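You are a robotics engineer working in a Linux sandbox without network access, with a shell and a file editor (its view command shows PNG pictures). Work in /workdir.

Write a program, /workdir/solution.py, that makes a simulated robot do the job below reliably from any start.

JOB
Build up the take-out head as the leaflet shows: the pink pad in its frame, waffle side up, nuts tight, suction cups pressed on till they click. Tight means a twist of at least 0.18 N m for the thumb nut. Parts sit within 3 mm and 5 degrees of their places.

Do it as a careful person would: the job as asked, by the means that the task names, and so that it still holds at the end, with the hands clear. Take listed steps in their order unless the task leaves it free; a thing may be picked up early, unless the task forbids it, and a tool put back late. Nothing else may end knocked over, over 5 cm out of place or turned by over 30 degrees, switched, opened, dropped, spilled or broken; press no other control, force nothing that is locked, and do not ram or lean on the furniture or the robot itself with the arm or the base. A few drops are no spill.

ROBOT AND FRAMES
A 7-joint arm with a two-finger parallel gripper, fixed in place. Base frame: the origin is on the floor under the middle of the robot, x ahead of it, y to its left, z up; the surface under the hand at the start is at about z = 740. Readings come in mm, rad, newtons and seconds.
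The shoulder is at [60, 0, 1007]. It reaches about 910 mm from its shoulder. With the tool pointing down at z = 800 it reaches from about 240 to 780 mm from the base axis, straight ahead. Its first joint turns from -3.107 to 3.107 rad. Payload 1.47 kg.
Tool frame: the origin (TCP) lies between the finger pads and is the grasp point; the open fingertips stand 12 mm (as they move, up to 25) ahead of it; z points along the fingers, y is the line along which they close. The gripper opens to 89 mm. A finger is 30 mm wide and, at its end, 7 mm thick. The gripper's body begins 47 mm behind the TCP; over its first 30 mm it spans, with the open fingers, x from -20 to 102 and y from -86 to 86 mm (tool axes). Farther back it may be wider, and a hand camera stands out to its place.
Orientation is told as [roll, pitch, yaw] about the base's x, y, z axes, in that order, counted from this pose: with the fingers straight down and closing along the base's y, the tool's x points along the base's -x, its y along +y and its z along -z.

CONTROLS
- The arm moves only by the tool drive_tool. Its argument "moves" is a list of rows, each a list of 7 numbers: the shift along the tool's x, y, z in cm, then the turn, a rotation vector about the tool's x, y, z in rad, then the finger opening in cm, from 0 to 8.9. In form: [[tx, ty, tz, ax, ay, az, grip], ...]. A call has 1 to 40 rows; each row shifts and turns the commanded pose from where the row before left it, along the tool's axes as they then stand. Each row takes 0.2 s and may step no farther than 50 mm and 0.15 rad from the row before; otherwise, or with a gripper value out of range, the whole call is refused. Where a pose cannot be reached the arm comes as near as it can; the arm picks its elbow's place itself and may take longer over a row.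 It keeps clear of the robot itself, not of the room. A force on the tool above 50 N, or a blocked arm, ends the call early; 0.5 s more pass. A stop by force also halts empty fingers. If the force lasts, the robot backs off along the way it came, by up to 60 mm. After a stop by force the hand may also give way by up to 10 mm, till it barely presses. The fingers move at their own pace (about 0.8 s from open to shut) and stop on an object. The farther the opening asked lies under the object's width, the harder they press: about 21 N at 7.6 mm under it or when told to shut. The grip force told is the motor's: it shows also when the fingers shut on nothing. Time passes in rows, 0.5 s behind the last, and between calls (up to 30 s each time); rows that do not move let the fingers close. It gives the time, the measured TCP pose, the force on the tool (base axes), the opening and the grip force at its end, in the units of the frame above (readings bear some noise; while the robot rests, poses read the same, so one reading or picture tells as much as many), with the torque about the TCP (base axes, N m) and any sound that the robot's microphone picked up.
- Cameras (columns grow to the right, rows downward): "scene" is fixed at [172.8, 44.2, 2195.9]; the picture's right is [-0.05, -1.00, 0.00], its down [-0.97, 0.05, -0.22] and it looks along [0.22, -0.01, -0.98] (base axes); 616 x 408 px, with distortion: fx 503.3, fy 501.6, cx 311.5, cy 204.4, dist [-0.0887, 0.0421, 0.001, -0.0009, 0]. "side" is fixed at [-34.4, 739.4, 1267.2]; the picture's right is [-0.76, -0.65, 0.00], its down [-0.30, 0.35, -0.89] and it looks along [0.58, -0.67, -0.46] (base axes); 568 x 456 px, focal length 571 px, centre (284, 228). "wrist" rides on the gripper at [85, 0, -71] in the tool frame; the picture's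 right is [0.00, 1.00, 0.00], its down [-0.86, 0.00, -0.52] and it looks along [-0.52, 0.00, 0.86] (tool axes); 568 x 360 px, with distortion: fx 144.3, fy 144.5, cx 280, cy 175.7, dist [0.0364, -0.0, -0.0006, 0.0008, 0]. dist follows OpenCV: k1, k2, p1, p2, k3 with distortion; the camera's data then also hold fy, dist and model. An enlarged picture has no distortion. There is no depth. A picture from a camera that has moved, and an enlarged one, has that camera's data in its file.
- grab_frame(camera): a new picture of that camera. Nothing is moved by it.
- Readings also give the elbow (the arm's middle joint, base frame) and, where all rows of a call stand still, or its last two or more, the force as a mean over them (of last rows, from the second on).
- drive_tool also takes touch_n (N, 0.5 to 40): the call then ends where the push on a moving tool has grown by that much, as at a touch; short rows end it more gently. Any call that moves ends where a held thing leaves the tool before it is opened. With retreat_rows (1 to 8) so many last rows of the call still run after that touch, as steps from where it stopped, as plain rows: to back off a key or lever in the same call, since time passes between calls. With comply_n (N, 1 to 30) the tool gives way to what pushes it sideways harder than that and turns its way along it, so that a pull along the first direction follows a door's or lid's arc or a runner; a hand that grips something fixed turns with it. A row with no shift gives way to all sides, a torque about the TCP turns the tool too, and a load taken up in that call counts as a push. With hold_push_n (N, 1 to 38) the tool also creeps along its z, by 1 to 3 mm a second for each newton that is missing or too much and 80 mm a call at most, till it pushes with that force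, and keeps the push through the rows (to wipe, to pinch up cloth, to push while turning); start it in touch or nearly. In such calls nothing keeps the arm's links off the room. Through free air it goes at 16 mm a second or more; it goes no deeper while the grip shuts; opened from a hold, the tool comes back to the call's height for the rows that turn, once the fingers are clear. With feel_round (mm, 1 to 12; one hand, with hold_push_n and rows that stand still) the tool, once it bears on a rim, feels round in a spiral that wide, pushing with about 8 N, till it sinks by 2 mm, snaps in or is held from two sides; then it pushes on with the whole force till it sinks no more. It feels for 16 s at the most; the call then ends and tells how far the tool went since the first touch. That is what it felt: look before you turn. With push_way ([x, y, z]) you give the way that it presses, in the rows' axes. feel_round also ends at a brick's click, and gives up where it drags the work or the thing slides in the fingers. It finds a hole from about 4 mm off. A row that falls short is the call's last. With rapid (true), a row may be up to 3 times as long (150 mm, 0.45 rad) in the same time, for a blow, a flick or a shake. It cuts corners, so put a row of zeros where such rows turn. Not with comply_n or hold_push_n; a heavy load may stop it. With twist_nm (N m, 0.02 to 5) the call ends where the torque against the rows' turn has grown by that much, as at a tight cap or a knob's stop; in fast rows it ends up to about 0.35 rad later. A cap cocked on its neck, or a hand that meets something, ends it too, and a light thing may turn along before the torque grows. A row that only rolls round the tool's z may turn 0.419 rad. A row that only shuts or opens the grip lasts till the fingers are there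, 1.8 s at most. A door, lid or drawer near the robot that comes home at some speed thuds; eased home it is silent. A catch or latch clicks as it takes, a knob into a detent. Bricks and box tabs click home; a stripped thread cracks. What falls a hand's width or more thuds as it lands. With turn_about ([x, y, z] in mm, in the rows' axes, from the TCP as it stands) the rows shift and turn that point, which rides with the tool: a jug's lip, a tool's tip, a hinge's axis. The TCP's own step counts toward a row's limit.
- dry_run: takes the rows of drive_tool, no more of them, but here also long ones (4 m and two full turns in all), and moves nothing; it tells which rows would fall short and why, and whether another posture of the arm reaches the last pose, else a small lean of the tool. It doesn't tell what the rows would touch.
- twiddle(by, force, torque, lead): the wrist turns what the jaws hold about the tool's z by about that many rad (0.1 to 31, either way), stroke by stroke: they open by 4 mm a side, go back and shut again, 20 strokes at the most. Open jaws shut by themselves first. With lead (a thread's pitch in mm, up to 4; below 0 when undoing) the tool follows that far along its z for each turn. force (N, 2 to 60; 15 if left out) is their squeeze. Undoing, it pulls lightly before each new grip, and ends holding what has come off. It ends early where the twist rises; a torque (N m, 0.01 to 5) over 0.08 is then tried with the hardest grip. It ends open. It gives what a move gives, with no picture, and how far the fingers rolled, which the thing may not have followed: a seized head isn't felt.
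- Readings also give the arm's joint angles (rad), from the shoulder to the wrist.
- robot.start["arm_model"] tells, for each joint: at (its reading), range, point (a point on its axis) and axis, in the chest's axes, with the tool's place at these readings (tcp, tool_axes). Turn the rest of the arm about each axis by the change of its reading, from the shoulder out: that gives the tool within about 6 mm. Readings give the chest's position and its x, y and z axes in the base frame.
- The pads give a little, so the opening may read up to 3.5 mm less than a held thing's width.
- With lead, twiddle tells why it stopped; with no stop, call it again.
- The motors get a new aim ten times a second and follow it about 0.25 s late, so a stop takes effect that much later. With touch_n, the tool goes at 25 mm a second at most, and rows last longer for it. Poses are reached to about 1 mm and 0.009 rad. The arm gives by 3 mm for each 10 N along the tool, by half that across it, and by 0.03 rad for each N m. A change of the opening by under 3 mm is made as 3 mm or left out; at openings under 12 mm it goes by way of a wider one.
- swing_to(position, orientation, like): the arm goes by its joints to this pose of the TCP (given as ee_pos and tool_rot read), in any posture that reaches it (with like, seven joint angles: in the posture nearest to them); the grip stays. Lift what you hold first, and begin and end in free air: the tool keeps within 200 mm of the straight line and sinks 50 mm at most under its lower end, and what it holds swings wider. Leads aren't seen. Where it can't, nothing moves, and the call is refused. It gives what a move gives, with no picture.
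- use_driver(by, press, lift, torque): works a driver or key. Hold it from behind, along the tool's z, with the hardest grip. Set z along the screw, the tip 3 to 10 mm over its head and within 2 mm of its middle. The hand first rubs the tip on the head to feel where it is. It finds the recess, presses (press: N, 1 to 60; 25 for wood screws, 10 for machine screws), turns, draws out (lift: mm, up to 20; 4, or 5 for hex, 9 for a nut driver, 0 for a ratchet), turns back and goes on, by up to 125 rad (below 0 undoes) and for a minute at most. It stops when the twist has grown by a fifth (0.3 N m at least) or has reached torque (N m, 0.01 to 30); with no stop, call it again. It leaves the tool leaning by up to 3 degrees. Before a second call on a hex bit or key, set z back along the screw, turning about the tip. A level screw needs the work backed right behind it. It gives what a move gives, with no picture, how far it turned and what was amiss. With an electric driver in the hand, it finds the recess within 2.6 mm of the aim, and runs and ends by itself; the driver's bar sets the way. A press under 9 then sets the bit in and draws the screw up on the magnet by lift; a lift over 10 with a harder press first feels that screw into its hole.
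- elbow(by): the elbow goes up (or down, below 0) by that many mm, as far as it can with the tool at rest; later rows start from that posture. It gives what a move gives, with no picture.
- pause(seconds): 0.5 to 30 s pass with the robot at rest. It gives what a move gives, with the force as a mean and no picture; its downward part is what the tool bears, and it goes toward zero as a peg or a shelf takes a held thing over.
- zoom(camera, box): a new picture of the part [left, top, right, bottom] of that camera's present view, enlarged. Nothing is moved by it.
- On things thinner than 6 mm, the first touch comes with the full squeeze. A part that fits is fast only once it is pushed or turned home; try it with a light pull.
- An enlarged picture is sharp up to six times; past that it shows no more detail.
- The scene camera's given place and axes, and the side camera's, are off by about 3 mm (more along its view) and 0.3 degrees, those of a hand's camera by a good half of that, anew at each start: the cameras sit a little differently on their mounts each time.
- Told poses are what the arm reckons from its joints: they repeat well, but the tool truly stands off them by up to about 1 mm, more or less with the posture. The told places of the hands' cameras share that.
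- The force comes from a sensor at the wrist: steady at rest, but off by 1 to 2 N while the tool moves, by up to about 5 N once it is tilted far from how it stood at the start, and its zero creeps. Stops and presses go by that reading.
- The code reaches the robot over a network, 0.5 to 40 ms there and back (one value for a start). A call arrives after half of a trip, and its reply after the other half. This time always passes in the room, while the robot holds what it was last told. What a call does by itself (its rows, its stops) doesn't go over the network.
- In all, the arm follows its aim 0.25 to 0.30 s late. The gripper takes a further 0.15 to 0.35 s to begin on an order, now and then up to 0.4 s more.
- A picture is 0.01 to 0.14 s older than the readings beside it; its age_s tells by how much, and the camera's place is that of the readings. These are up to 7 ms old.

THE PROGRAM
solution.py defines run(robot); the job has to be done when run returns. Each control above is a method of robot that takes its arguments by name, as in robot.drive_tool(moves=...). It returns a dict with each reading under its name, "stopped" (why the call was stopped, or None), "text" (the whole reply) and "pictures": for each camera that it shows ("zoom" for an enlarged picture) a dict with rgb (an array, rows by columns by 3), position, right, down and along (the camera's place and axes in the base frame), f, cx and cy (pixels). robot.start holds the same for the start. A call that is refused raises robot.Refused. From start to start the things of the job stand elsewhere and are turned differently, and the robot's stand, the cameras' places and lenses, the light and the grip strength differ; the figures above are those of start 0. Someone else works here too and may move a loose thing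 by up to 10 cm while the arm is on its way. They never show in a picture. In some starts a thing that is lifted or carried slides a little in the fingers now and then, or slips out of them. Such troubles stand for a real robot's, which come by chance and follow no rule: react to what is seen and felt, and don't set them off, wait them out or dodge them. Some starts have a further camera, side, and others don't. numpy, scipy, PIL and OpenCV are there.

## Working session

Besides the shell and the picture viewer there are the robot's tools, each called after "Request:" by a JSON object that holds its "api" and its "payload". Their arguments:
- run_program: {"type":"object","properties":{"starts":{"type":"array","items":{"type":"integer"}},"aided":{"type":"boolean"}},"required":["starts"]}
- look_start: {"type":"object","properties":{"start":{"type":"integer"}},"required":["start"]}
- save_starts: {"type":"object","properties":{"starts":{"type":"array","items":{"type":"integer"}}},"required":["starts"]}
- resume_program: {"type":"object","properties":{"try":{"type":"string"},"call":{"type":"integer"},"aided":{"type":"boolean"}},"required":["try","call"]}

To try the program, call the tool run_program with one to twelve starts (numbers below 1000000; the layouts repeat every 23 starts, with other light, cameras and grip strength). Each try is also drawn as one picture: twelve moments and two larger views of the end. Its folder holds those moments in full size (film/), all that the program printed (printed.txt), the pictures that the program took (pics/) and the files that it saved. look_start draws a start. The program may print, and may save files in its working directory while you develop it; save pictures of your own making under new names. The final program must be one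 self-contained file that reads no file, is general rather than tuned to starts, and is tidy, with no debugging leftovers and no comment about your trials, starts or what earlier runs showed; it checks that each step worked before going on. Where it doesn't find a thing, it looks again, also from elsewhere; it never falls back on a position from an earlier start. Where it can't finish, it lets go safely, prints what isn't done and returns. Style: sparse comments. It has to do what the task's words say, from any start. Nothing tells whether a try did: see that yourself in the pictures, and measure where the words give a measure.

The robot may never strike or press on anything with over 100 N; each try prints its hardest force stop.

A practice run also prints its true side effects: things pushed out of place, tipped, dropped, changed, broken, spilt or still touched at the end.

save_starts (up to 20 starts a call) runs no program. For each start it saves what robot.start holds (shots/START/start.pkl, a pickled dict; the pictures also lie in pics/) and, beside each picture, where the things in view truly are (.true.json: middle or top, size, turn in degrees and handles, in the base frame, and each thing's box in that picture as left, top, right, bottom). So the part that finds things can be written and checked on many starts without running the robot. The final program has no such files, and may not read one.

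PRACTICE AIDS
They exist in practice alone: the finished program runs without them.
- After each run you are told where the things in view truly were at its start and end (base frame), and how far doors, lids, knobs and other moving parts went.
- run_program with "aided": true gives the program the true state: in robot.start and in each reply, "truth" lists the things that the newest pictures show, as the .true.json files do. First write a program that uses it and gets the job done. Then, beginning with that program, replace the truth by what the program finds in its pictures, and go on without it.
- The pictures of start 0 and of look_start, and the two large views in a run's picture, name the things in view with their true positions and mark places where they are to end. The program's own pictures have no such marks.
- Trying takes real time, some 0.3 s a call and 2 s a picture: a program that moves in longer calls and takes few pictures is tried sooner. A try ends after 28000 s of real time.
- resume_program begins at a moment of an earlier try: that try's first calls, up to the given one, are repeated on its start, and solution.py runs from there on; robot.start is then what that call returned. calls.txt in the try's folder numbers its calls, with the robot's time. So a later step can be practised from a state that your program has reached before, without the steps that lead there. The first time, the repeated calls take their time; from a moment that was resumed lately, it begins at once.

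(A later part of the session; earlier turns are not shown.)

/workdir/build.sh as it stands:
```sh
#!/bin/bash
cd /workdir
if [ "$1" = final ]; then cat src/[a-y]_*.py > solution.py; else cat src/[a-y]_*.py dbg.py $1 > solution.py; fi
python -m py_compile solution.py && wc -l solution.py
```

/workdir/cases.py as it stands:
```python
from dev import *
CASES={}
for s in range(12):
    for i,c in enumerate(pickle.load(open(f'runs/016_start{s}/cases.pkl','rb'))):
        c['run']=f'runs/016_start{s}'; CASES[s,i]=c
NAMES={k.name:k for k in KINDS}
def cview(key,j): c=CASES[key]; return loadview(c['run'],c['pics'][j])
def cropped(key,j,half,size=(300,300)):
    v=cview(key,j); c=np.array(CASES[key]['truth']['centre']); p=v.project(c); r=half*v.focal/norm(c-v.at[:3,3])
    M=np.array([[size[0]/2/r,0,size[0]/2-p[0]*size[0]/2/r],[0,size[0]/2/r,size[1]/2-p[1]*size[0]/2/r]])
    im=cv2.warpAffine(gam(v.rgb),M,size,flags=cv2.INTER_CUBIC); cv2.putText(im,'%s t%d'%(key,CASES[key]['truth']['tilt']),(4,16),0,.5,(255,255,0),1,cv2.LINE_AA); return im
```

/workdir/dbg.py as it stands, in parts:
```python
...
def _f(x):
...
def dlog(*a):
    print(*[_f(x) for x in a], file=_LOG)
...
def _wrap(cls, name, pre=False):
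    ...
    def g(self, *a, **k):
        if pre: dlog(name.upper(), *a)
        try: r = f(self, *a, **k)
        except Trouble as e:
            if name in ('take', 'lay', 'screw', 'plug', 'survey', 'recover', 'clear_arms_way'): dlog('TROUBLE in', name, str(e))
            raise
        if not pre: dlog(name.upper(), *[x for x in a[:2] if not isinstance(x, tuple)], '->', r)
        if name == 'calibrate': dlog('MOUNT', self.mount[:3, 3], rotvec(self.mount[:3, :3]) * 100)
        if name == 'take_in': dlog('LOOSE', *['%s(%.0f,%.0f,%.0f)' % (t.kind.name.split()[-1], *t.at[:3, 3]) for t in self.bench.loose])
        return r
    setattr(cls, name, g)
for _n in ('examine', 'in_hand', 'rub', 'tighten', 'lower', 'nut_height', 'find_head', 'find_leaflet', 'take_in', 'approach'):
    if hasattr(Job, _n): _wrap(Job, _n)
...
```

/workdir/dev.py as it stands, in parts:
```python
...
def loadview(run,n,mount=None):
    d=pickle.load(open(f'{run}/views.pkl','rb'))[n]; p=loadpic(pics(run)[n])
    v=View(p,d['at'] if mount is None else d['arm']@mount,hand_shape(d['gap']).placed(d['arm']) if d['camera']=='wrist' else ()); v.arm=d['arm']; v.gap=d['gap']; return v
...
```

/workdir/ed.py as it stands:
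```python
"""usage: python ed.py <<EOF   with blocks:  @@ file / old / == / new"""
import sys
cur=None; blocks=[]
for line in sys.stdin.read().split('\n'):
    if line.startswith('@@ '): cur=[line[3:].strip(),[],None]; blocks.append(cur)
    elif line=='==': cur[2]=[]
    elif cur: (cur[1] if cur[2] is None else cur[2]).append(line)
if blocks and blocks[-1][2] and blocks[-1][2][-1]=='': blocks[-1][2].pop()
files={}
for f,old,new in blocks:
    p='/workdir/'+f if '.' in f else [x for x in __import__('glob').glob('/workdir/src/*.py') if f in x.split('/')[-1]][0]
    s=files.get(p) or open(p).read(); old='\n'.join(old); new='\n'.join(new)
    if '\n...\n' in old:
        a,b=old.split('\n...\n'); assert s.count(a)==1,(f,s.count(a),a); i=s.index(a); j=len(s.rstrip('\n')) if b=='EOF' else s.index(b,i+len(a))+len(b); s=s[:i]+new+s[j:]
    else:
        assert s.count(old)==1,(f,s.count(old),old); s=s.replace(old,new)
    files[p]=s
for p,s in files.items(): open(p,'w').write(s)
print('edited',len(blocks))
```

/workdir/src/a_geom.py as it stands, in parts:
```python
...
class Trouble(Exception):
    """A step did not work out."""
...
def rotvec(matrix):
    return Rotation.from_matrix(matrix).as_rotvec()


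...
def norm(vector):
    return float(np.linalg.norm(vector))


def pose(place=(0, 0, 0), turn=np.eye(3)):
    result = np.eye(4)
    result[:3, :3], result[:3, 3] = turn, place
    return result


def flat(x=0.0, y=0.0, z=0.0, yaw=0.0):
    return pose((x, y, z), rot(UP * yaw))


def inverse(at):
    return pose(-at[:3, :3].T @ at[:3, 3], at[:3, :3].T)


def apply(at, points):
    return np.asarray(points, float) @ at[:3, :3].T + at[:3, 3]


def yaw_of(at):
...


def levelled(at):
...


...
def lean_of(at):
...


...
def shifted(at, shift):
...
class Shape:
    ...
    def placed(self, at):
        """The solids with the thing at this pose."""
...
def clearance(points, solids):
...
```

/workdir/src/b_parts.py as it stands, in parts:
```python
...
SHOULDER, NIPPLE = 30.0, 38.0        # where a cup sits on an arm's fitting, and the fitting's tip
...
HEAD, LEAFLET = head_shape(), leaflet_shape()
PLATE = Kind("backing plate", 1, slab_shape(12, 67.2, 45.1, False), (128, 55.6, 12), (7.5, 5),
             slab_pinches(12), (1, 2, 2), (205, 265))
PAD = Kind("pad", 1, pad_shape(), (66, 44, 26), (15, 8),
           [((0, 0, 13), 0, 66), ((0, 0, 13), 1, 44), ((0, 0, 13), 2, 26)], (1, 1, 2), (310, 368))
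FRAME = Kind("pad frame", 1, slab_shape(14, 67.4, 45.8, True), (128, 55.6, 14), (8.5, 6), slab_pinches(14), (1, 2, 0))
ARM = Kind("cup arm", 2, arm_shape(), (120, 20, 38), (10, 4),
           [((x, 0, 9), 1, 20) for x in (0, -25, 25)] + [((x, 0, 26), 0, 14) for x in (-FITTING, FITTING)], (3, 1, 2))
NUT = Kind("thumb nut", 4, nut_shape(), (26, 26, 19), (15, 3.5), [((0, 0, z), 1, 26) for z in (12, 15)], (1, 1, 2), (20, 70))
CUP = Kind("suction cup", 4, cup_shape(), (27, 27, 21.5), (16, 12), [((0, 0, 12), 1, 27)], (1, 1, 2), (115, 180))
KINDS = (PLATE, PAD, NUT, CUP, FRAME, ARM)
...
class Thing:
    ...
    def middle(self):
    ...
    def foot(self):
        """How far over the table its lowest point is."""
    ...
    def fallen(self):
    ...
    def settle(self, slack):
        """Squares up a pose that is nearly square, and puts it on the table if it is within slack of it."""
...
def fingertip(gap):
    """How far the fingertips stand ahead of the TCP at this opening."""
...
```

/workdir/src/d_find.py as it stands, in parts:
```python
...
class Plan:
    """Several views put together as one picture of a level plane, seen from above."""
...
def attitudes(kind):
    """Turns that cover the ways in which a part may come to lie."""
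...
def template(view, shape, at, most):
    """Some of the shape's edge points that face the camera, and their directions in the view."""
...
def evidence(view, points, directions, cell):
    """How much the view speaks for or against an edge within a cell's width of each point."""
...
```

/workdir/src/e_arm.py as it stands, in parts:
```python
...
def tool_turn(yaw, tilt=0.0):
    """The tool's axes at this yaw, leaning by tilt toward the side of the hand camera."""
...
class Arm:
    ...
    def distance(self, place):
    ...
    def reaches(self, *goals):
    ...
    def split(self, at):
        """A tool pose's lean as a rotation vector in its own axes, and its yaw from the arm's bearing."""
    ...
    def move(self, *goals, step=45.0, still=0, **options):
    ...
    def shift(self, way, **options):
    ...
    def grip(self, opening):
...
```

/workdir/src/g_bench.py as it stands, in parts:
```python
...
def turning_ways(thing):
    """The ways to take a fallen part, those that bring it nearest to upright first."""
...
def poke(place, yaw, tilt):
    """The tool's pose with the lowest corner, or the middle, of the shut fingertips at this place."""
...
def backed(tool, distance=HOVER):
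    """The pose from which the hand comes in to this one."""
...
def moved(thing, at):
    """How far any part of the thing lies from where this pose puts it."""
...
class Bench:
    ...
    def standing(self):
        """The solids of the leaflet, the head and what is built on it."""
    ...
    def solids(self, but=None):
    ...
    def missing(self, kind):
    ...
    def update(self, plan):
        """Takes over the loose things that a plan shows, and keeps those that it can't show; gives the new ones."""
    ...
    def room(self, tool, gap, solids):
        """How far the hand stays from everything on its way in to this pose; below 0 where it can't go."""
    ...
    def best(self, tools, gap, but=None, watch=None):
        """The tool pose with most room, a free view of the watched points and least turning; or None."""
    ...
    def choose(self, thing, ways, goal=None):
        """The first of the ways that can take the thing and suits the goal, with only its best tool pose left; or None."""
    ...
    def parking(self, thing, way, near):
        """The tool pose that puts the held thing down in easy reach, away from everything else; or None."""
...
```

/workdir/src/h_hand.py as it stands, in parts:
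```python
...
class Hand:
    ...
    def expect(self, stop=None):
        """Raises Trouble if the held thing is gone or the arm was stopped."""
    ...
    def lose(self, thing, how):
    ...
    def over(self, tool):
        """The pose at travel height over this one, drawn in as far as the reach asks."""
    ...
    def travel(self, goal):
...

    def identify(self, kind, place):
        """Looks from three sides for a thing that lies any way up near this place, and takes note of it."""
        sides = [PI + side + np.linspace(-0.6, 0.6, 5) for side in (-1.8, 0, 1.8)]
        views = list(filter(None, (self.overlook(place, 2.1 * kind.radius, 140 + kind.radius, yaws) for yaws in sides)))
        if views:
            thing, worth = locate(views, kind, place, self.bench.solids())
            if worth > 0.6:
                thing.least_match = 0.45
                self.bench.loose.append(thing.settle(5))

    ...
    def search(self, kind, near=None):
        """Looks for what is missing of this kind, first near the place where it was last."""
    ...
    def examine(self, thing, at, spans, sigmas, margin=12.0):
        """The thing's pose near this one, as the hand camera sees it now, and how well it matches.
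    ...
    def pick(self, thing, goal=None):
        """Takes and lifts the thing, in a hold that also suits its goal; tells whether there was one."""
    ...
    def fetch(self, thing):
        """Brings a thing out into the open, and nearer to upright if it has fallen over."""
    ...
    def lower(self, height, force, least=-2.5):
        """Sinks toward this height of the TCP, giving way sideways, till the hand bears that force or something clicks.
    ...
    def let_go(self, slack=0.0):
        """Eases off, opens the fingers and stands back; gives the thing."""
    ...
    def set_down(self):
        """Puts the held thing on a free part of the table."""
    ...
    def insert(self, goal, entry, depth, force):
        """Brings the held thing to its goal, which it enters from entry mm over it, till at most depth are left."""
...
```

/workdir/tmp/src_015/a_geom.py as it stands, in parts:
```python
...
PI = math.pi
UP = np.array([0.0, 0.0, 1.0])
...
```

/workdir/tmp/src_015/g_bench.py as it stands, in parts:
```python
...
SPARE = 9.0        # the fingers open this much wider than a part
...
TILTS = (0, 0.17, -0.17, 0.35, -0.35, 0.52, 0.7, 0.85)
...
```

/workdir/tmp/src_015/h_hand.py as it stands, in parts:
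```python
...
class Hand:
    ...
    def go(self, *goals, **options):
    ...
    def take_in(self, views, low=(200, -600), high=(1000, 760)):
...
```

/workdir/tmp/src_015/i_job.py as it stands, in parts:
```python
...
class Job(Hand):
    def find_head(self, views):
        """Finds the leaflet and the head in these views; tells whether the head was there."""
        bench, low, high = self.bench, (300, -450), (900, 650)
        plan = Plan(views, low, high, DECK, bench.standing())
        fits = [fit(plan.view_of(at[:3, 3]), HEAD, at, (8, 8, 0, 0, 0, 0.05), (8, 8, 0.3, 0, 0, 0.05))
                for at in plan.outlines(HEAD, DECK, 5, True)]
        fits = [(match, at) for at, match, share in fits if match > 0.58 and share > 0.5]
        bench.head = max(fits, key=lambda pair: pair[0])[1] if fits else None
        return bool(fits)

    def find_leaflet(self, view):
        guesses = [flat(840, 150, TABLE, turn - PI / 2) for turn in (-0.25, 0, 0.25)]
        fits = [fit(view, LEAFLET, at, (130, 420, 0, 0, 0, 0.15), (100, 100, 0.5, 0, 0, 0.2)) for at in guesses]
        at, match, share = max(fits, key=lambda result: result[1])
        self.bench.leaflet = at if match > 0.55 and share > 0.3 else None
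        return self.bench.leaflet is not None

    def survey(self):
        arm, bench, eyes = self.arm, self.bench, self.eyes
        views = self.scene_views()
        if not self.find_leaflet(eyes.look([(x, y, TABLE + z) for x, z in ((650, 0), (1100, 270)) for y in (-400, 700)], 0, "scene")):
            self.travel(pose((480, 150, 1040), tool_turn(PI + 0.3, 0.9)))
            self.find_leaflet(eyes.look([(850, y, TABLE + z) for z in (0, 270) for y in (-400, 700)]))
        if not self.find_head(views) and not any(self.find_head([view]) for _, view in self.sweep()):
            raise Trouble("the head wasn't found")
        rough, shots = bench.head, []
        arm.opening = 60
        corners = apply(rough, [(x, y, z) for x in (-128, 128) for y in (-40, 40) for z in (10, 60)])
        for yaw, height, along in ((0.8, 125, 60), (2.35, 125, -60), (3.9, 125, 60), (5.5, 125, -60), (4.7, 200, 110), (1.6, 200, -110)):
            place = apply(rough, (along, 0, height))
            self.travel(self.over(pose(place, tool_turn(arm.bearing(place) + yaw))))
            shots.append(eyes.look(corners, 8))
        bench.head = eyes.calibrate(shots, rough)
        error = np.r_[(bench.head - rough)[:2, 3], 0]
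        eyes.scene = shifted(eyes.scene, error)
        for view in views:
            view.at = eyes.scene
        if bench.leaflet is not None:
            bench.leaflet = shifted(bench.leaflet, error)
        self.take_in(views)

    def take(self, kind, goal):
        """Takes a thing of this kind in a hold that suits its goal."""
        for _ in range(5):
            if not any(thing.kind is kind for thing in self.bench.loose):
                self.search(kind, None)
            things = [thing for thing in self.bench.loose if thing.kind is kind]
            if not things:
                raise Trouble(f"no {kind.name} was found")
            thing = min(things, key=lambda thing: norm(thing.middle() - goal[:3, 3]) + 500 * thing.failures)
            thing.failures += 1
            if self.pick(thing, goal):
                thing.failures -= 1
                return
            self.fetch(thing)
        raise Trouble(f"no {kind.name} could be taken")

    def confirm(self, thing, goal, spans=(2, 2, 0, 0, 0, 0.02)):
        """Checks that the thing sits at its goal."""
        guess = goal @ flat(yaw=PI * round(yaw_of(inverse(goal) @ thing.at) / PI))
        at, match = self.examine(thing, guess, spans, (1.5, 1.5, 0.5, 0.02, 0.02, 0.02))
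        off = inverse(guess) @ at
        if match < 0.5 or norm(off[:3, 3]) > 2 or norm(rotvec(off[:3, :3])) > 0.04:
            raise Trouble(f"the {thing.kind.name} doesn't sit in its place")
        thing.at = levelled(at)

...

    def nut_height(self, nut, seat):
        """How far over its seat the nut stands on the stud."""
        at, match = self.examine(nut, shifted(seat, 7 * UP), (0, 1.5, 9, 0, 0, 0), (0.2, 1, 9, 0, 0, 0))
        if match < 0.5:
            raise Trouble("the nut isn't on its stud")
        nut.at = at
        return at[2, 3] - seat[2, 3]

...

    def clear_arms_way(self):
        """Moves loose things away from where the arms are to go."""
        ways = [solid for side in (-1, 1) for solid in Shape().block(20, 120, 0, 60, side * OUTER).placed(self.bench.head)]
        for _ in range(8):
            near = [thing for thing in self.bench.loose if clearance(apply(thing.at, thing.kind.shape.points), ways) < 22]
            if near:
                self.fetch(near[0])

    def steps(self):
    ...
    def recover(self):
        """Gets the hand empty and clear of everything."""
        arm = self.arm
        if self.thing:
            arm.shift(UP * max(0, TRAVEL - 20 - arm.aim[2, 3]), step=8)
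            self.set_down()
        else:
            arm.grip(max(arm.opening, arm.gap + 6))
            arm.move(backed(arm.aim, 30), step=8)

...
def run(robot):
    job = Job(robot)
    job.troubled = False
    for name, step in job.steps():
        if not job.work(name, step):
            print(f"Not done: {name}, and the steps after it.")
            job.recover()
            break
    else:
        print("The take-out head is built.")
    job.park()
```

```bash
cd /workdir && python ed.py <<'E'
@@ bench
for turn in kind.turns], 2 * kind.radius, hold)
==
for turn in kind.turns], kind.width + SPARE, hold)
@@ hand
TRAVEL = 885.0
==
TRAVEL = 885.0     # the height at which the TCP moves about
EMPTY = 7.0        # fingers that shut this far hold nothing
@@ hand
self.arm.gap < (self.way.opening - SPARE) / 2:
==
self.arm.gap < EMPTY:
@@ hand
(width / 2 if fallen else width - 8) < arm.gap < width + 2.5:
==
(EMPTY if fallen else width - 8) < arm.gap < width + 4:
@@ job
class Job(Hand):
    def find_head(self, views):
==
class Job(Hand):
    def __init__(self, robot):
        super().__init__(robot)
        self.troubles, self.troubled = (Trouble, robot.Refused), False

    def find_head(self, views):
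@@ job
        self.take_in(views)

...
    def nut_height(self, nut, seat):
==
        bench.update(Plan(views, *WHOLE_TABLE, 14, bench.standing()))
        for kind in KINDS:
            if bench.missing(kind):
                self.search(kind)

    def take(self, kind, goal):
        """Takes a thing of this kind in a hold that suits its goal; one that has fallen comes first."""
        def cost(thing):
            return norm(thing.middle() - goal[:3, 3]) + 500 * thing.failures - 1500 * (thing.fallen() or thing.foot() > 1)

        for _ in range(8):
            if not any(thing.kind is kind for thing in self.bench.loose):
                self.search(kind)
            thing = min((thing for thing in self.bench.loose if thing.kind is kind), key=cost, default=None)
            if thing is None:
                raise Trouble(f"no {kind.name} was found")
            thing.failures += 1
            if not thing.fallen() and self.pick(thing, goal):
                thing.failures -= 1
                return
            self.fetch(thing)
        raise Trouble(f"no {kind.name} could be taken")

    def confirm(self, thing, goal):
        """Checks that the thing sits at its goal."""
        guess = goal @ flat(yaw=PI * round(yaw_of(inverse(goal) @ thing.at) / PI))
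        at, match = self.examine(thing, guess, (2, 2, 0, 0, 0, 0.02), (1.5, 1.5, 0.5, 0.02, 0.02, 0.02))
        off = inverse(guess) @ at
        if match < 0.5 or norm(off[:3, 3]) > 2 or norm(rotvec(off[:3, :3])) > 0.04:
            self.lose(thing, "doesn't sit in its place")
        thing.at = levelled(at)
        return thing

    def already_at(self, kind, goal, above):
        """The thing that an earlier attempt left on this goal, at most so far above it; or None."""
        for thing in self.bench.loose:
            height = (thing.at - goal)[2, 3]
            if thing.kind is kind and not thing.fallen() and -3 < height < above and moved(thing, shifted(goal, height * UP)) < 2:
                return thing
        return None

    def put(self, kind, goal, entry, depth, force):
        self.take(kind, goal)
        self.insert(goal, entry, depth, force)
        return self.let_go()

    def lay(self, kind, goal, entry):
        return self.already_at(kind, goal, 2) or self.confirm(self.put(kind, goal, entry, 1.6, 6.0), goal)

    def nut_height(self, nut, seat):
@@ job
            raise Trouble("the nut isn't on its stud")
==
            self.lose(nut, "isn't on its stud")
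@@ job
        arm = self.arm
        nut = self.already_at(NUT, seat)
...
        arc, step = self.arc(nut, seat)
==
        arm, nut = self.arm, self.already_at(NUT, seat, entry - 1) or self.put(NUT, seat, entry, entry - 2.5, 3.0)
        arc, step = self.arc(nut, seat)
@@ job
    def plug(self, seat):
...
        return cup

    def clear_arms_way(self):
==
    def plug(self, seat):
        """Presses a cup onto its fitting: in the fingers, and with the fingertips if it hasn't clicked by then."""
        arm, cup, entry = self.arm, self.already_at(CUP, seat, 5), NIPPLE - SHOULDER
        if cup is None:
            self.clicks = arm.clicks
            cup = self.confirm(self.put(CUP, seat, entry, 4.0, 14.0), seat)
        for force in (16, 24):
            if arm.clicks > self.clicks:
                return cup
            top = seat[:3, 3] + UP * CUP.height
            tools = (self.bench.best([poke(top, yaw, tilt) for yaw in CUP.turns], 0, cup) for tilt in TILTS)
            tool = next((tool for tool in tools if tool is not None), None)
            if tool is not None:
                arm.opening = 0
                self.travel(shifted(tool, 15 * UP))
                self.lower(tool[2, 3], force, -6)
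                self.go(backed(tool), step=15)
        if arm.clicks == self.clicks:
            print("A suction cup is on its fitting, but no click was heard.")
        return cup

    def clear_arms_way(self):
@@ job
            near = [thing for thing in self.bench.loose if clearance(apply(thing.at, thing.kind.shape.points), ways) < 22]
==
            near = [thing for thing in self.bench.loose
                    if thing.foot() > 1 or clearance(apply(thing.at, thing.kind.shape.points), ways) < 22]
@@ job
    def recover(self):
...
EOF
==
    def clear_hand(self):
        """Gets the hand empty and clear of everything."""
        arm = self.arm
        if self.thing:
            self.expect(arm.shift(UP * max(0, TRAVEL - 20 - arm.aim[2, 3]), step=8))
            self.set_down()
        else:
            arm.grip(max(arm.opening, arm.gap + 6))
            arm.move(backed(arm.aim, 30), step=8)
            arm.move(self.over(arm.aim), step=25)

    def find_lost(self):
        thing = self.lost
        if thing in self.bench.loose:
            self.bench.loose.remove(thing)
        self.search(thing.kind, thing.middle())
        self.lost = None

    def attempt(self, step, tries):
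        """Does a step, putting things right and starting it over after any trouble; tells whether it worked."""
        for _ in range(tries):
            try:
                if self.troubled:
                    self.clear_hand()
                if self.lost:
                    self.find_lost()
                self.troubled = False
                thing = step()
            except self.troubles as trouble:
                print(f"Trouble: {trouble}.")
                self.troubled = True
            else:
                if thing:
                    self.bench.loose.remove(thing)
                    self.bench.built.append(thing)
                return True
        return False


def run(robot):
    job = Job(robot)
    for name, step in job.steps():
        if not job.attempt(step, 12):
            print(f"Not done: {name}, and the steps after it.")
            job.lost = None
            break
    else:
        print("The take-out head is built.")
    job.attempt(job.park, 3)
@@ job
        self.troubles, self.troubled = (Trouble, robot.Refused), False
==
        self.troubles, self.troubled = (Trouble, robot.Refused), False
        self.clicks = 0     # how many clicks had been heard before the present cup
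@@ dbg.py
        if name == 'take_in': dlog('LOOSE', *['%s(%.0f,%.0f,%.0f)' % (t.kind.name.split()[-1], *t.at[:3, 3]) for t in self.bench.loose])
==
        if name == 'update': dlog('LOOSE', *['%s%s(%.0f,%.0f,%.0f)' % ('*' * (t in r), t.kind.name.split()[-1], *t.at[:3, 3]) for t in self.loose])
@@ dbg.py
            if name in ('take', 'lay', 'screw', 'plug', 'survey', 'recover', 'clear_arms_way'): dlog('TROUBLE in', name, str(e))
==
            if name in ('lay', 'screw', 'plug', 'survey', 'clear_hand', 'find_lost', 'clear_arms_way'): dlog('TROUBLE in', name, str(e))
@@ dbg.py
for _n in ('examine', 'in_hand',
...
_wrap(Eyes, 'calibrate')
==
for _n in ('examine', 'in_hand', 'rub', 'tighten', 'lower', 'nut_height', 'find_head', 'find_leaflet', 'approach'):
    _wrap(Job, _n)
for _n in ('lay', 'screw', 'plug', 'survey', 'clear_hand', 'find_lost', 'pick', 'drag', 'fetch', 'set_down', 'insert', 'search', 'identify', 'clear_arms_way', 'confirm'):
    _wrap(Job, _n, True)
_wrap(Eyes, 'calibrate'); _wrap(Bench, 'update')
_locate = locate
def locate(views, kind, place, solids):
    t = _tm.time(); r = _locate(views, kind, place, solids); dlog('LOCATE', len(views), r[0], 'up', r[0].at[2, :3], 'worth', r[1], 'cpu', _tm.time() - t); return r
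@@ dbg.py
    if isinstance(x, tuple): return
==
    if isinstance(x, Way): return 'Way(%s %s %s)' % (_f(x.tools[0]), x.opening, _f(x.parked))
    if isinstance(x, tuple): return
E
sed -i 's/^NOTHING//' src/i_job.py; ./build.sh; cat > t15.py <<'E'
from cases import *
import sys,time
def world(key):
    c=CASES[key]; sol=HEAD.placed(c['head'])
    for n,at in c['built']+c['loose']: sol+=NAMES[n].shape.placed(at)
    return sol
if __name__=='__main__':
  keys=[k for k,c in CASES.items() if len(c['pics'])>=3 and c['kind'].split()[-1] in sys.argv[1].split(',') and (c['truth']['tilt']>0 or c['truth']['centre'][2]>762 or k[0] in (2,9))]
  out={}
  for key in keys[:int(sys.argv[2])]:
    c=CASES[key]; kind=NAMES[c['kind']]; views=[cview(key,j) for j in range(1,len(c['pics']))]; t=c['truth']; ctr=np.array(t['centre'])
    t0=time.time(); th,w=locate(views,kind,ctr+np.array((.5,-.4,0))*kind.radius,world(key)); at=th.at; th.settle(5); out[key]=th.at
    print(key,kind.name[-3:],'t%d/%d/%d'%(t['tilt'],math.degrees(lean_of(at)),math.degrees(lean_of(th.at))),*np.round(th.middle()-ctr).astype(int),'w%.2f'%w,'%.0fs'%(time.time()-t0),flush=True)
    pickle.dump(out,open('tmp/loc_%s.pkl'%sys.argv[1][:3],'wb'))
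E
export OMP_NUM_THREADS=1 OPENBLAS_NUM_THREADS=1; timeout 570 python t15.py nut,cup 100 > tmp/o1.txt 2>&1 & timeout 570 python t15.py frame,plate,pad,arm 100 > tmp/o2.txt 2>&1; wait; paste -d'|' - - < tmp/o1.txt; paste -d'|' - - < tmp/o2.txt
```

```text
edited 16
1756 solution.py
(0, 2) cup t180/179/179 -1 0 0 w2.29 22s|(0, 3) nut t0/0/0 -1 1 1 w1.64 21s
(0, 4) cup t71/71/71 0 1 0 w1.66 19s|(0, 5) nut t180/179/180 -1 0 0 w2.32 17s
(0, 6) cup t71/70/70 -1 0 0 w1.73 19s|(1, 3) nut t180/179/180 0 -1 0 w2.00 17s
(1, 4) cup t71/68/68 0 -1 0 w1.71 17s|(1, 5) nut t90/89/90 -1 -1 0 w2.18 17s
(1, 6) cup t180/179/180 -1 -1 0 w2.08 15s|(2, 4) nut t0/0/0 -1 0 0 w1.65 19s
(2, 5) cup t71/71/71 0 0 0 w1.81 21s|(2, 6) nut t0/5/0 0 0 0 w0.86 20s
(2, 7) cup t71/71/71 0 0 0 w1.75 21s|(2, 8) nut t0/1/0 -1 0 0 w1.49 20s
(2, 9) cup t71/70/70 -1 0 0 w1.88 19s|(3, 4) cup t180/179/180 0 0 0 w1.94 21s
(3, 5) nut t34/34/34 0 0 -4 w1.74 17s|(4, 3) nut t180/179/179 0 2 0 w2.42 17s
(4, 4) cup t71/70/70 0 1 0 w1.88 16s|(4, 5) nut t180/179/180 1 0 0 w2.43 16s
(4, 6) cup t68/68/68 1 1 0 w1.84 15s|(5, 1) nut t16/16/16 0 0 1 w1.66 15s
(5, 2) cup t69/69/69 -1 0 2 w0.97 15s|(6, 4) cup t71/70/70 0 0 0 w1.92 18s
(6, 5) nut t0/0/0 0 -1 1 w1.53 19s|(6, 6) cup t71/71/71 -1 -1 0 w1.75 17s
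(6, 7) nut t180/179/179 -1 0 0 w1.77 17s|(6, 8) cup t180/179/180 -1 -1 0 w2.18 16s
(7, 2) nut t180/179/180 0 0 0 w2.07 19s|(7, 3) cup t180/179/180 0 0 0 w2.26 16s
(7, 4) nut t180/178/179 0 0 0 w1.95 16s|
(0, 0) ame t90/89/90 -1 1 0 w1.41 50s|(1, 0) ame t12/11/11 0 -1 0 w1.57 49s
(2, 0) ate t164/164/164 0 0 -1 w1.13 70s|(2, 1) arm t0/0/0 -1 0 0 w1.50 117s
(2, 2) pad t180/179/180 0 0 0 w0.99 78s|(2, 3) arm t0/0/0 0 0 0 w1.56 99s
(3, 0) ame t180/0/0 1 1 0 w1.44 35s|(4, 0) ame t173/7/7 1 1 1 w1.53 39s
```

```bash
cd /workdir && export OMP_NUM_THREADS=1 OPENBLAS_NUM_THREADS=1; cat > t17.py <<'E'
from t15 import *
import cProfile,pstats
key=eval(sys.argv[1]); c=CASES[key]; kind=NAMES[c['kind']]; views=[cview(key,j) for j in range(1,len(c['pics']))]; ctr=np.array(c['truth']['centre'])
cProfile.run('r=locate(views,kind,ctr,world(key))','tmp/prof%d'%key[0]); pstats.Stats('tmp/prof%d'%key[0]).sort_stats('tottime').print_stats(6); print(r[1])
E
python t17.py "(4,1)" | tail -11 | cut -c1-130 & python t17.py "(0,4)" | tail -11 | cut -c1-130; wait
```

```text
   ncalls  tottime  percall  cumtime  percall filename:lineno(function)
        1   13.177   13.177   23.718   23.718 <string>:133(rough_poses)
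    38362    4.475    0.000    4.475    0.000 {method 'reduce' of 'numpy.ufunc' objects}
        1    4.407    4.407    7.534    7.534 <string>:176(distances)
     1293    1.114    0.001    1.736    0.001 <string>:165(hidden)
      276    0.670    0.002    2.940    0.011 <string>:125(evidence)
     3759    0.472    0.000    0.472    0.000 <string>:36(pixels)


1.6461034109102555

   ncalls  tottime  percall  cumtime  percall filename:lineno(function)
        1   95.276   95.276  126.191  126.191 <string>:133(rough_poses)
    16098    6.933    0.000   10.208    0.001 <string>:165(hidden)
   195041    5.668    0.000    5.668    0.000 {method 'reduce' of 'numpy.ufunc' objects}
        1    3.020    3.020    4.854    4.854 <string>:176(distances)
    15594    1.534    0.000   23.722    0.002 <string>:115(template)
    63330    1.404    0.000    7.142    0.000 <string>:104(line)


1.5462036005760436
```

```bash
cd /workdir && export OMP_NUM_THREADS=1 OPENBLAS_NUM_THREADS=1; python ed.py <<'E'
@@ find
    volumes = [(60 * (evidence(view, grid, slice(8), cell)
...
    return [at for found in ranges
==
    volumes = [60 * (evidence(view, grid, slice(8), cell) * (free > 1) - (free < -1 - cell)) for view in views]
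    volumes = [volume.astype(np.int16, order="C").reshape(8, -1) for volume in volumes]
    # in the flattened grid a shift is one offset, so all shifts of a point are one slice
    shifts = np.mgrid[tuple(slice(2 * span + 1) for span in spans)].reshape(3, -1)
    offsets, ranges = np.ravel_multi_index(shifts, free.shape), [[] for _ in range(7)]
    for turn in attitudes(kind):
        total, at = np.zeros(offsets[-1] + 1, np.int16), pose(centre - turn @ kind.middle, turn)
        for view, volume in zip(views, volumes):
            points, directions = template(view, kind.shape, shifted(at, -25 * UP), 110)
            cells = np.rint((points - kind.middle) @ turn.T / cell).astype(int) + 17
            for first, direction in zip(np.ravel_multi_index(cells.T, free.shape), directions):
                total += volume[direction, first:first + len(total)]
        top = total[offsets].argmax()
        ranges[round(lean_of(at) * 6 / PI)].append((total[offsets[top]], shifted(at, cell * (shifts[:, top] - spans))))
    return [at for found in ranges
E
python t17.py "(4,1)" | tail -11 | cut -c1-130 & python t17.py "(0,4)" | tail -11 | cut -c1-130; wait
```

```text
edited 1

   ncalls  tottime  percall  cumtime  percall filename:lineno(function)
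    38178    5.155    0.000    5.155    0.000 {method 'reduce' of 'numpy.ufunc' objects}
        1    4.561    4.561    7.737    7.737 <string>:176(distances)
        1    3.402    3.402   13.780   13.780 <string>:133(rough_poses)
     1293    1.822    0.001    2.775    0.002 <string>:165(hidden)
      276    1.281    0.005    4.329    0.016 <string>:125(evidence)
      234    0.740    0.003    0.740    0.003 {built-in method scipy.ndimage._nd_image.rank_filter}


1.6461034109102555

   ncalls  tottime  percall  cumtime  percall filename:lineno(function)
        1   38.986   38.986   68.602   68.602 <string>:133(rough_poses)
    16098    7.145    0.000   10.609    0.001 <string>:165(hidden)
   189941    5.566    0.000    5.566    0.000 {method 'reduce' of 'numpy.ufunc' objects}
        1    2.211    2.211    3.582    3.582 <string>:176(distances)
    15594    1.441    0.000   23.052    0.001 <string>:115(template)
    63330    1.322    0.000    7.245    0.000 <string>:104(line)


1.5462036005760436
```

```bash
cd /workdir && export OMP_NUM_THREADS=1 OPENBLAS_NUM_THREADS=1; cat > t18.py <<'E'
from t15 import *
for s,kind,x in ((0,FRAME,70),(3,ARM,-70),(5,FRAME,-70),(8,ARM,70),(2,NUT,50),(6,CUP,100),(7,PAD,0),(9,PLATE,0)):
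    c=CASES[s,0]; run=c['run']; views=[loadview(run,n,c['mount']) for n in (11,12,14)]
    sol=HEAD.placed(c['head'])
    for n,at in c['loose']: sol+=NAMES[n].shape.placed(at)
    th,w=locate(views,kind,apply(c['head'],(x,0,0)),sol); print(s,kind.name,'w%.2f'%w,np.round(apply(inverse(c['head']),th.middle())),round(math.degrees(lean_of(th.at))),flush=True)
E
cat > t19.py <<'E'
from t15 import *
class R: start=pickle.load(open('shots/0/start.pkl','rb'))
arm=Arm(R)
poses={}
for f in ('nut','fra'): poses.update(pickle.load(open(f'tmp/loc_{f}.pkl','rb')))
def plan(bench,th,tag):
    out=[]; t0=time.time()
    for step in range(5):
        if not th.fallen(): break
        bench.loose.append(th); way=bench.choose(th,turning_ways); bench.loose.remove(th)
        if way is None: out.append('NO WAY'); break
        tool=bench.parking(th,way,th.middle())
        if tool is None: out.append('NO PARK'); break
        l1,l2=arm.split(way.tools[0])[0],arm.split(tool)[0]; hold=inverse(th.at)@way.tools[0]
        new=tool@inverse(way.tools[0])@th.at; th=Thing(th.kind,new); lift=th.foot(); th.settle(30)
        tip=apply(hold,(0,0,fingertip(way.opening-SPARE)))
        out.append('pick(%d,%d) put %d lift %.0f tip%s->%d'%(*np.degrees(l1[:2]),math.degrees(l2[1]),lift,np.round(tip).astype(int).tolist(),math.degrees(lean_of(th.at))))
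    print(tag,'; '.join(out),'%.0fs'%(time.time()-t0),flush=True)
def bench_of(c):
    b=Bench(arm); b.head,b.leaflet=c['head'],c['leaflet']; b.loose=[Thing(NAMES[n],at) for n,at in c['loose']]; b.built=[Thing(NAMES[n],at) for n,at in c['built']]; return b
if __name__=='__main__':
  for key,at in poses.items():
    c=CASES[key]; th=Thing(NAMES[c['kind']],at)
    if th.fallen(): plan(bench_of(c),th,'%s %s t%d r%d'%(key,th.kind.name[-3:],math.degrees(lean_of(at)),arm.distance(at[:3,3])))
E
timeout 560 python t18.py > tmp/o1.txt 2>&1 & timeout 560 python t19.py > tmp/o2.txt 2>&1; wait; cat tmp/o1.txt tmp/o2.txt
```

```text
0 pad frame w0.33 [63. -0. 25.] 8
3 cup arm w-0.27 [  5. -42.  19.] 6
5 pad frame w0.10 [-1. -0. 26.] 1
8 cup arm w-0.33 [ -9. -19.  45.] 102
2 thumb nut w-0.04 [75. 18. 12.] 32
6 suction cup w0.45 [107. -16.  27.] 33
7 pad w-0.08 [31.  5. 26.] 160
9 backing plate w0.32 [54. -0. 27.] 4
(0, 2) cup t179 r654 pick(0,60) put -29 lift 3 tip[6, 3, 5]->90; pick(0,53) put -36 lift 3 tip[-1, 0, 8]->0 0s
(0, 4) cup t71 r652 pick(0,-11) put 60 lift 0 tip[6, 0, 15]->0 0s
(0, 5) nut t180 r493 pick(0,60) put -29 lift 5 tip[-4, 7, 3]->90; pick(0,0) put 0 lift 0 tip[9, 0, 9]->90; pick(0,0) put 0 lift 0 tip[9, 0, 9]->90; pick(0,0) put 0 lift 0 tip[9, 0, 9]->90; pick(0,0) put 0 lift 0 tip[9, 0, 9]->90 3s
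(0, 6) cup t70 r418 pick(0,52) put -18 lift 0 tip[-5, 0, 7]->0 0s
(1, 3) nut t180 r482 pick(0,0) put 0 lift 0 tip[0, 0, 15]->180; pick(0,60) put -29 lift 5 tip[-7, 4, 3]->90; pick(0,59) put -30 lift -0 tip[-4, 0, 10]->0 1s
(1, 4) cup t68 r784 pick(0,50) put -18 lift 0 tip[-5, 0, 7]->0 0s
(1, 5) nut t90 r584 pick(0,59) put -30 lift -0 tip[-4, 0, 10]->0 0s
(1, 6) cup t180 r629 pick(0,60) put -29 lift 3 tip[3, -6, 5]->90; pick(0,-29) put 60 lift 2 tip[4, 0, 13]->0 1s
(2, 5) cup t71 r465 pick(0,53) put -18 lift 0 tip[-5, 0, 7]->0 0s
(2, 7) cup t71 r449 pick(0,53) put -18 lift 0 tip[-5, 0, 7]->0 0s
(2, 9) cup t70 r452 pick(0,52) put -18 lift 0 tip[-5, 0, 7]->0 0s
(3, 4) cup t180 r428 pick(0,60) put -29 lift 3 tip[-6, -3, 5]->90; pick(0,-29) put 60 lift 2 tip[4, 0, 13]->0 0s
(3, 5) nut t34 r611 pick(0,-28) put 5 lift -0 tip[1, 0, 4]->0 0s
(4, 3) nut t179 r595 pick(0,59) put -29 lift 5 tip[-8, 0, 3]->90; pick(0,60) put -30 lift 0 tip[-4, 0, 10]->0 0s
(4, 4) cup t70 r395 pick(0,52) put -18 lift 0 tip[-5, 0, 7]->0 0s
(4, 5) nut t180 r557 pick(0,59) put -29 lift 5 tip[4, 7, 3]->90; pick(0,59) put -30 lift 0 tip[-4, 0, 10]->0 0s
(4, 6) cup t68 r468 pick(0,-14) put 53 lift 1 tip[4, 0, 13]->0 0s
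(5, 1) nut t16 r624 pick(0,22) put 5 lift 0 tip[-7, 0, 5]->0 4s
(5, 2) cup t69 r722 pick(0,39) put -30 lift 0 tip[1, 0, 10]->0 1s
(6, 4) cup t70 r442 pick(0,52) put -18 lift 0 tip[-5, 0, 7]->0 0s
(6, 6) cup t71 r641 pick(0,-17) put 53 lift 0 tip[7, 0, 15]->0 0s
(6, 7) nut t179 r483 pick(0,60) put -29 lift 5 tip[7, 4, 3]->90; pick(0,60) put -30 lift 0 tip[-4, 0, 10]->0 1s
(6, 8) cup t180 r575 pick(0,60) put -29 lift 3 tip[-3, -6, 5]->90; pick(0,-29) put 60 lift 2 tip[4, 0, 13]->0 0s
(7, 2) nut t180 r472 pick(0,59) put -29 lift 5 tip[0, 8, 3]->90; pick(0,59) put -30 lift -0 tip[-4, 0, 10]->0 0s
(7, 3) cup t180 r544 pick(0,60) put -29 lift 3 tip[-6, -3, 5]->90; pick(0,-29) put 60 lift 2 tip[4, 0, 13]->0 0s
(7, 4) nut t179 r530 pick(0,60) put -29 lift 5 tip[8, 0, 3]->90; pick(0,59) put -30 lift -0 tip[-4, 0, 10]->0 0s
(0, 0) ame t90 r519 NO WAY 35s
(1, 0) ame t11 r495 NO WAY 3s
(2, 0) ate t164 r497 pick(0,-32) put 41 lift 0 tip[-8, 0, 13]->90; pick(0,-48) put 41 lift -0 tip[-11, 0, 12]->0 1s
(2, 2) pad t180 r534 pick(0,59) put -29 lift 0 tip[-14, 0, 11]->90; pick(0,-29) put 60 lift 0 tip[-14, 0, 15]->0 1s
(4, 0) ame t7 r513 pick(6,-4) put 0 lift 0 tip[0, 0, 2]->0 0s
```

```bash
cd /workdir && export OMP_NUM_THREADS=1; cat > t20.py <<'E'
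from t19 import *
key=(0,5); c=CASES[key]; b=bench_of(c); th=Thing(NUT,poses[key]); way=b.choose(th,turning_ways); tool=b.parking(th,way,th.middle())
th=Thing(NUT,tool@inverse(way.tools[0])@th.at).settle(30); print(th.at.round(2), clearance(th.middle()[None],b.solids()))
for w in list(turning_ways(th))[:40:3]:
    t=w.tools[0]; print(np.degrees(arm.split(t)[0]).round(), round(arm.split(t)[1],2), arm.reaches(t), arm.reaches(backed(t)), round(b.room(t,w.opening,b.solids()),1))
# reach map: lean direction (0 = hand leans outward) x radius
for tilt in (-0.52,0.7,1.05):
    print('tilt',tilt)
    for r in (300,400,500,600,700,780):
        row=''
        for yaw in np.arange(24)*PI/12:
            turn=tool_turn(yaw,tilt); t=pose(np.array([60+r,0,755])-turn[:,2]*20,turn); row+='#' if arm.reaches(t,backed(t),shifted(t,40*UP)) else '.'
        print(r,row)
print(tool_turn(0,.5)[:,2])
E
python t20.py
```

```text
[[ 0.0000e+00  8.7000e-01  5.0000e-01  4.8525e+02]
 [-0.0000e+00  5.0000e-01 -8.7000e-01  1.8823e+02]
 [-1.0000e+00  0.0000e+00  0.0000e+00  7.5290e+02]
 [ 0.0000e+00  0.0000e+00  0.0000e+00  1.0000e+00]] 88.57799531978978
[-0. 60. -0.] 4.88 True True -5.3
[-0. 60. -0.] 4.88 True True -5.5
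[ -0. -30.   0.] 1.73 True True -5.6
[ 0. 54. -0.] 4.88 True True -3.7
[ 0. 54. -0.] 4.87 True True -2.2
[  0. -10.   0.] 5.88 True True 44.1
[ 0. 30.  0.] 5.89 True True 26.2
tilt -0.52
300 ...###################..
400 ..#####################.
500 ..#####################.
600 ..########.....########.
700 .######...........######
780 .###.................###
tilt 0.7
300 ...#######.....#######..
400 ..##########.##########.
500 ..##########.##########.
600 ....#######...#######...
700 .......####...####......
780 ........####.####.......
tilt 1.05
300 ...#####.........#####..
400 ..########.....########.
500 ....#######...#######...
600 .....#######.#######....
700 .......#####.#####......
780 ........####.####.......
[-0.47942554  0.         -0.87758256]
```

```bash
cd /workdir; ls; ls src; wc -l src/*; cat build.sh
```

```text
__pycache__
ba.py
ba2.py
build.sh
cases.py
dbg.py
dev.py
ed.py
exp.py
exp_drop.py
explib.py
loc.py
mont.py
ortho_test.py
pics
runs
shots
solution.py
src
start0
t1.py
t10.py
t11.py
t12.py
t13.py
t14.py
t15.py
t16.py
t17.py
t18.py
t19.py
t2.py
t20.py
t3.py
t4.py
t5.py
t6.py
t7.py
t8.py
t9.py
tmp
a_geom.py
b_parts.py
c_fit.py
d_find.py
e_arm.py
f_eyes.py
g_bench.py
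h_hand.py
i_job.py
  187 src/a_geom.py
  171 src/b_parts.py
  175 src/c_fit.py
  184 src/d_find.py
  128 src/e_arm.py
   57 src/f_eyes.py
  209 src/g_bench.py
  330 src/h_hand.py
  255 src/i_job.py
 1696 total
#!/bin/bash
cd /workdir
if [ "$1" = final ]; then cat src/[a-y]_*.py > solution.py; else cat src/[a-y]_*.py dbg.py $1 > solution.py; fi
python -m py_compile solution.py && wc -l solution.py
```

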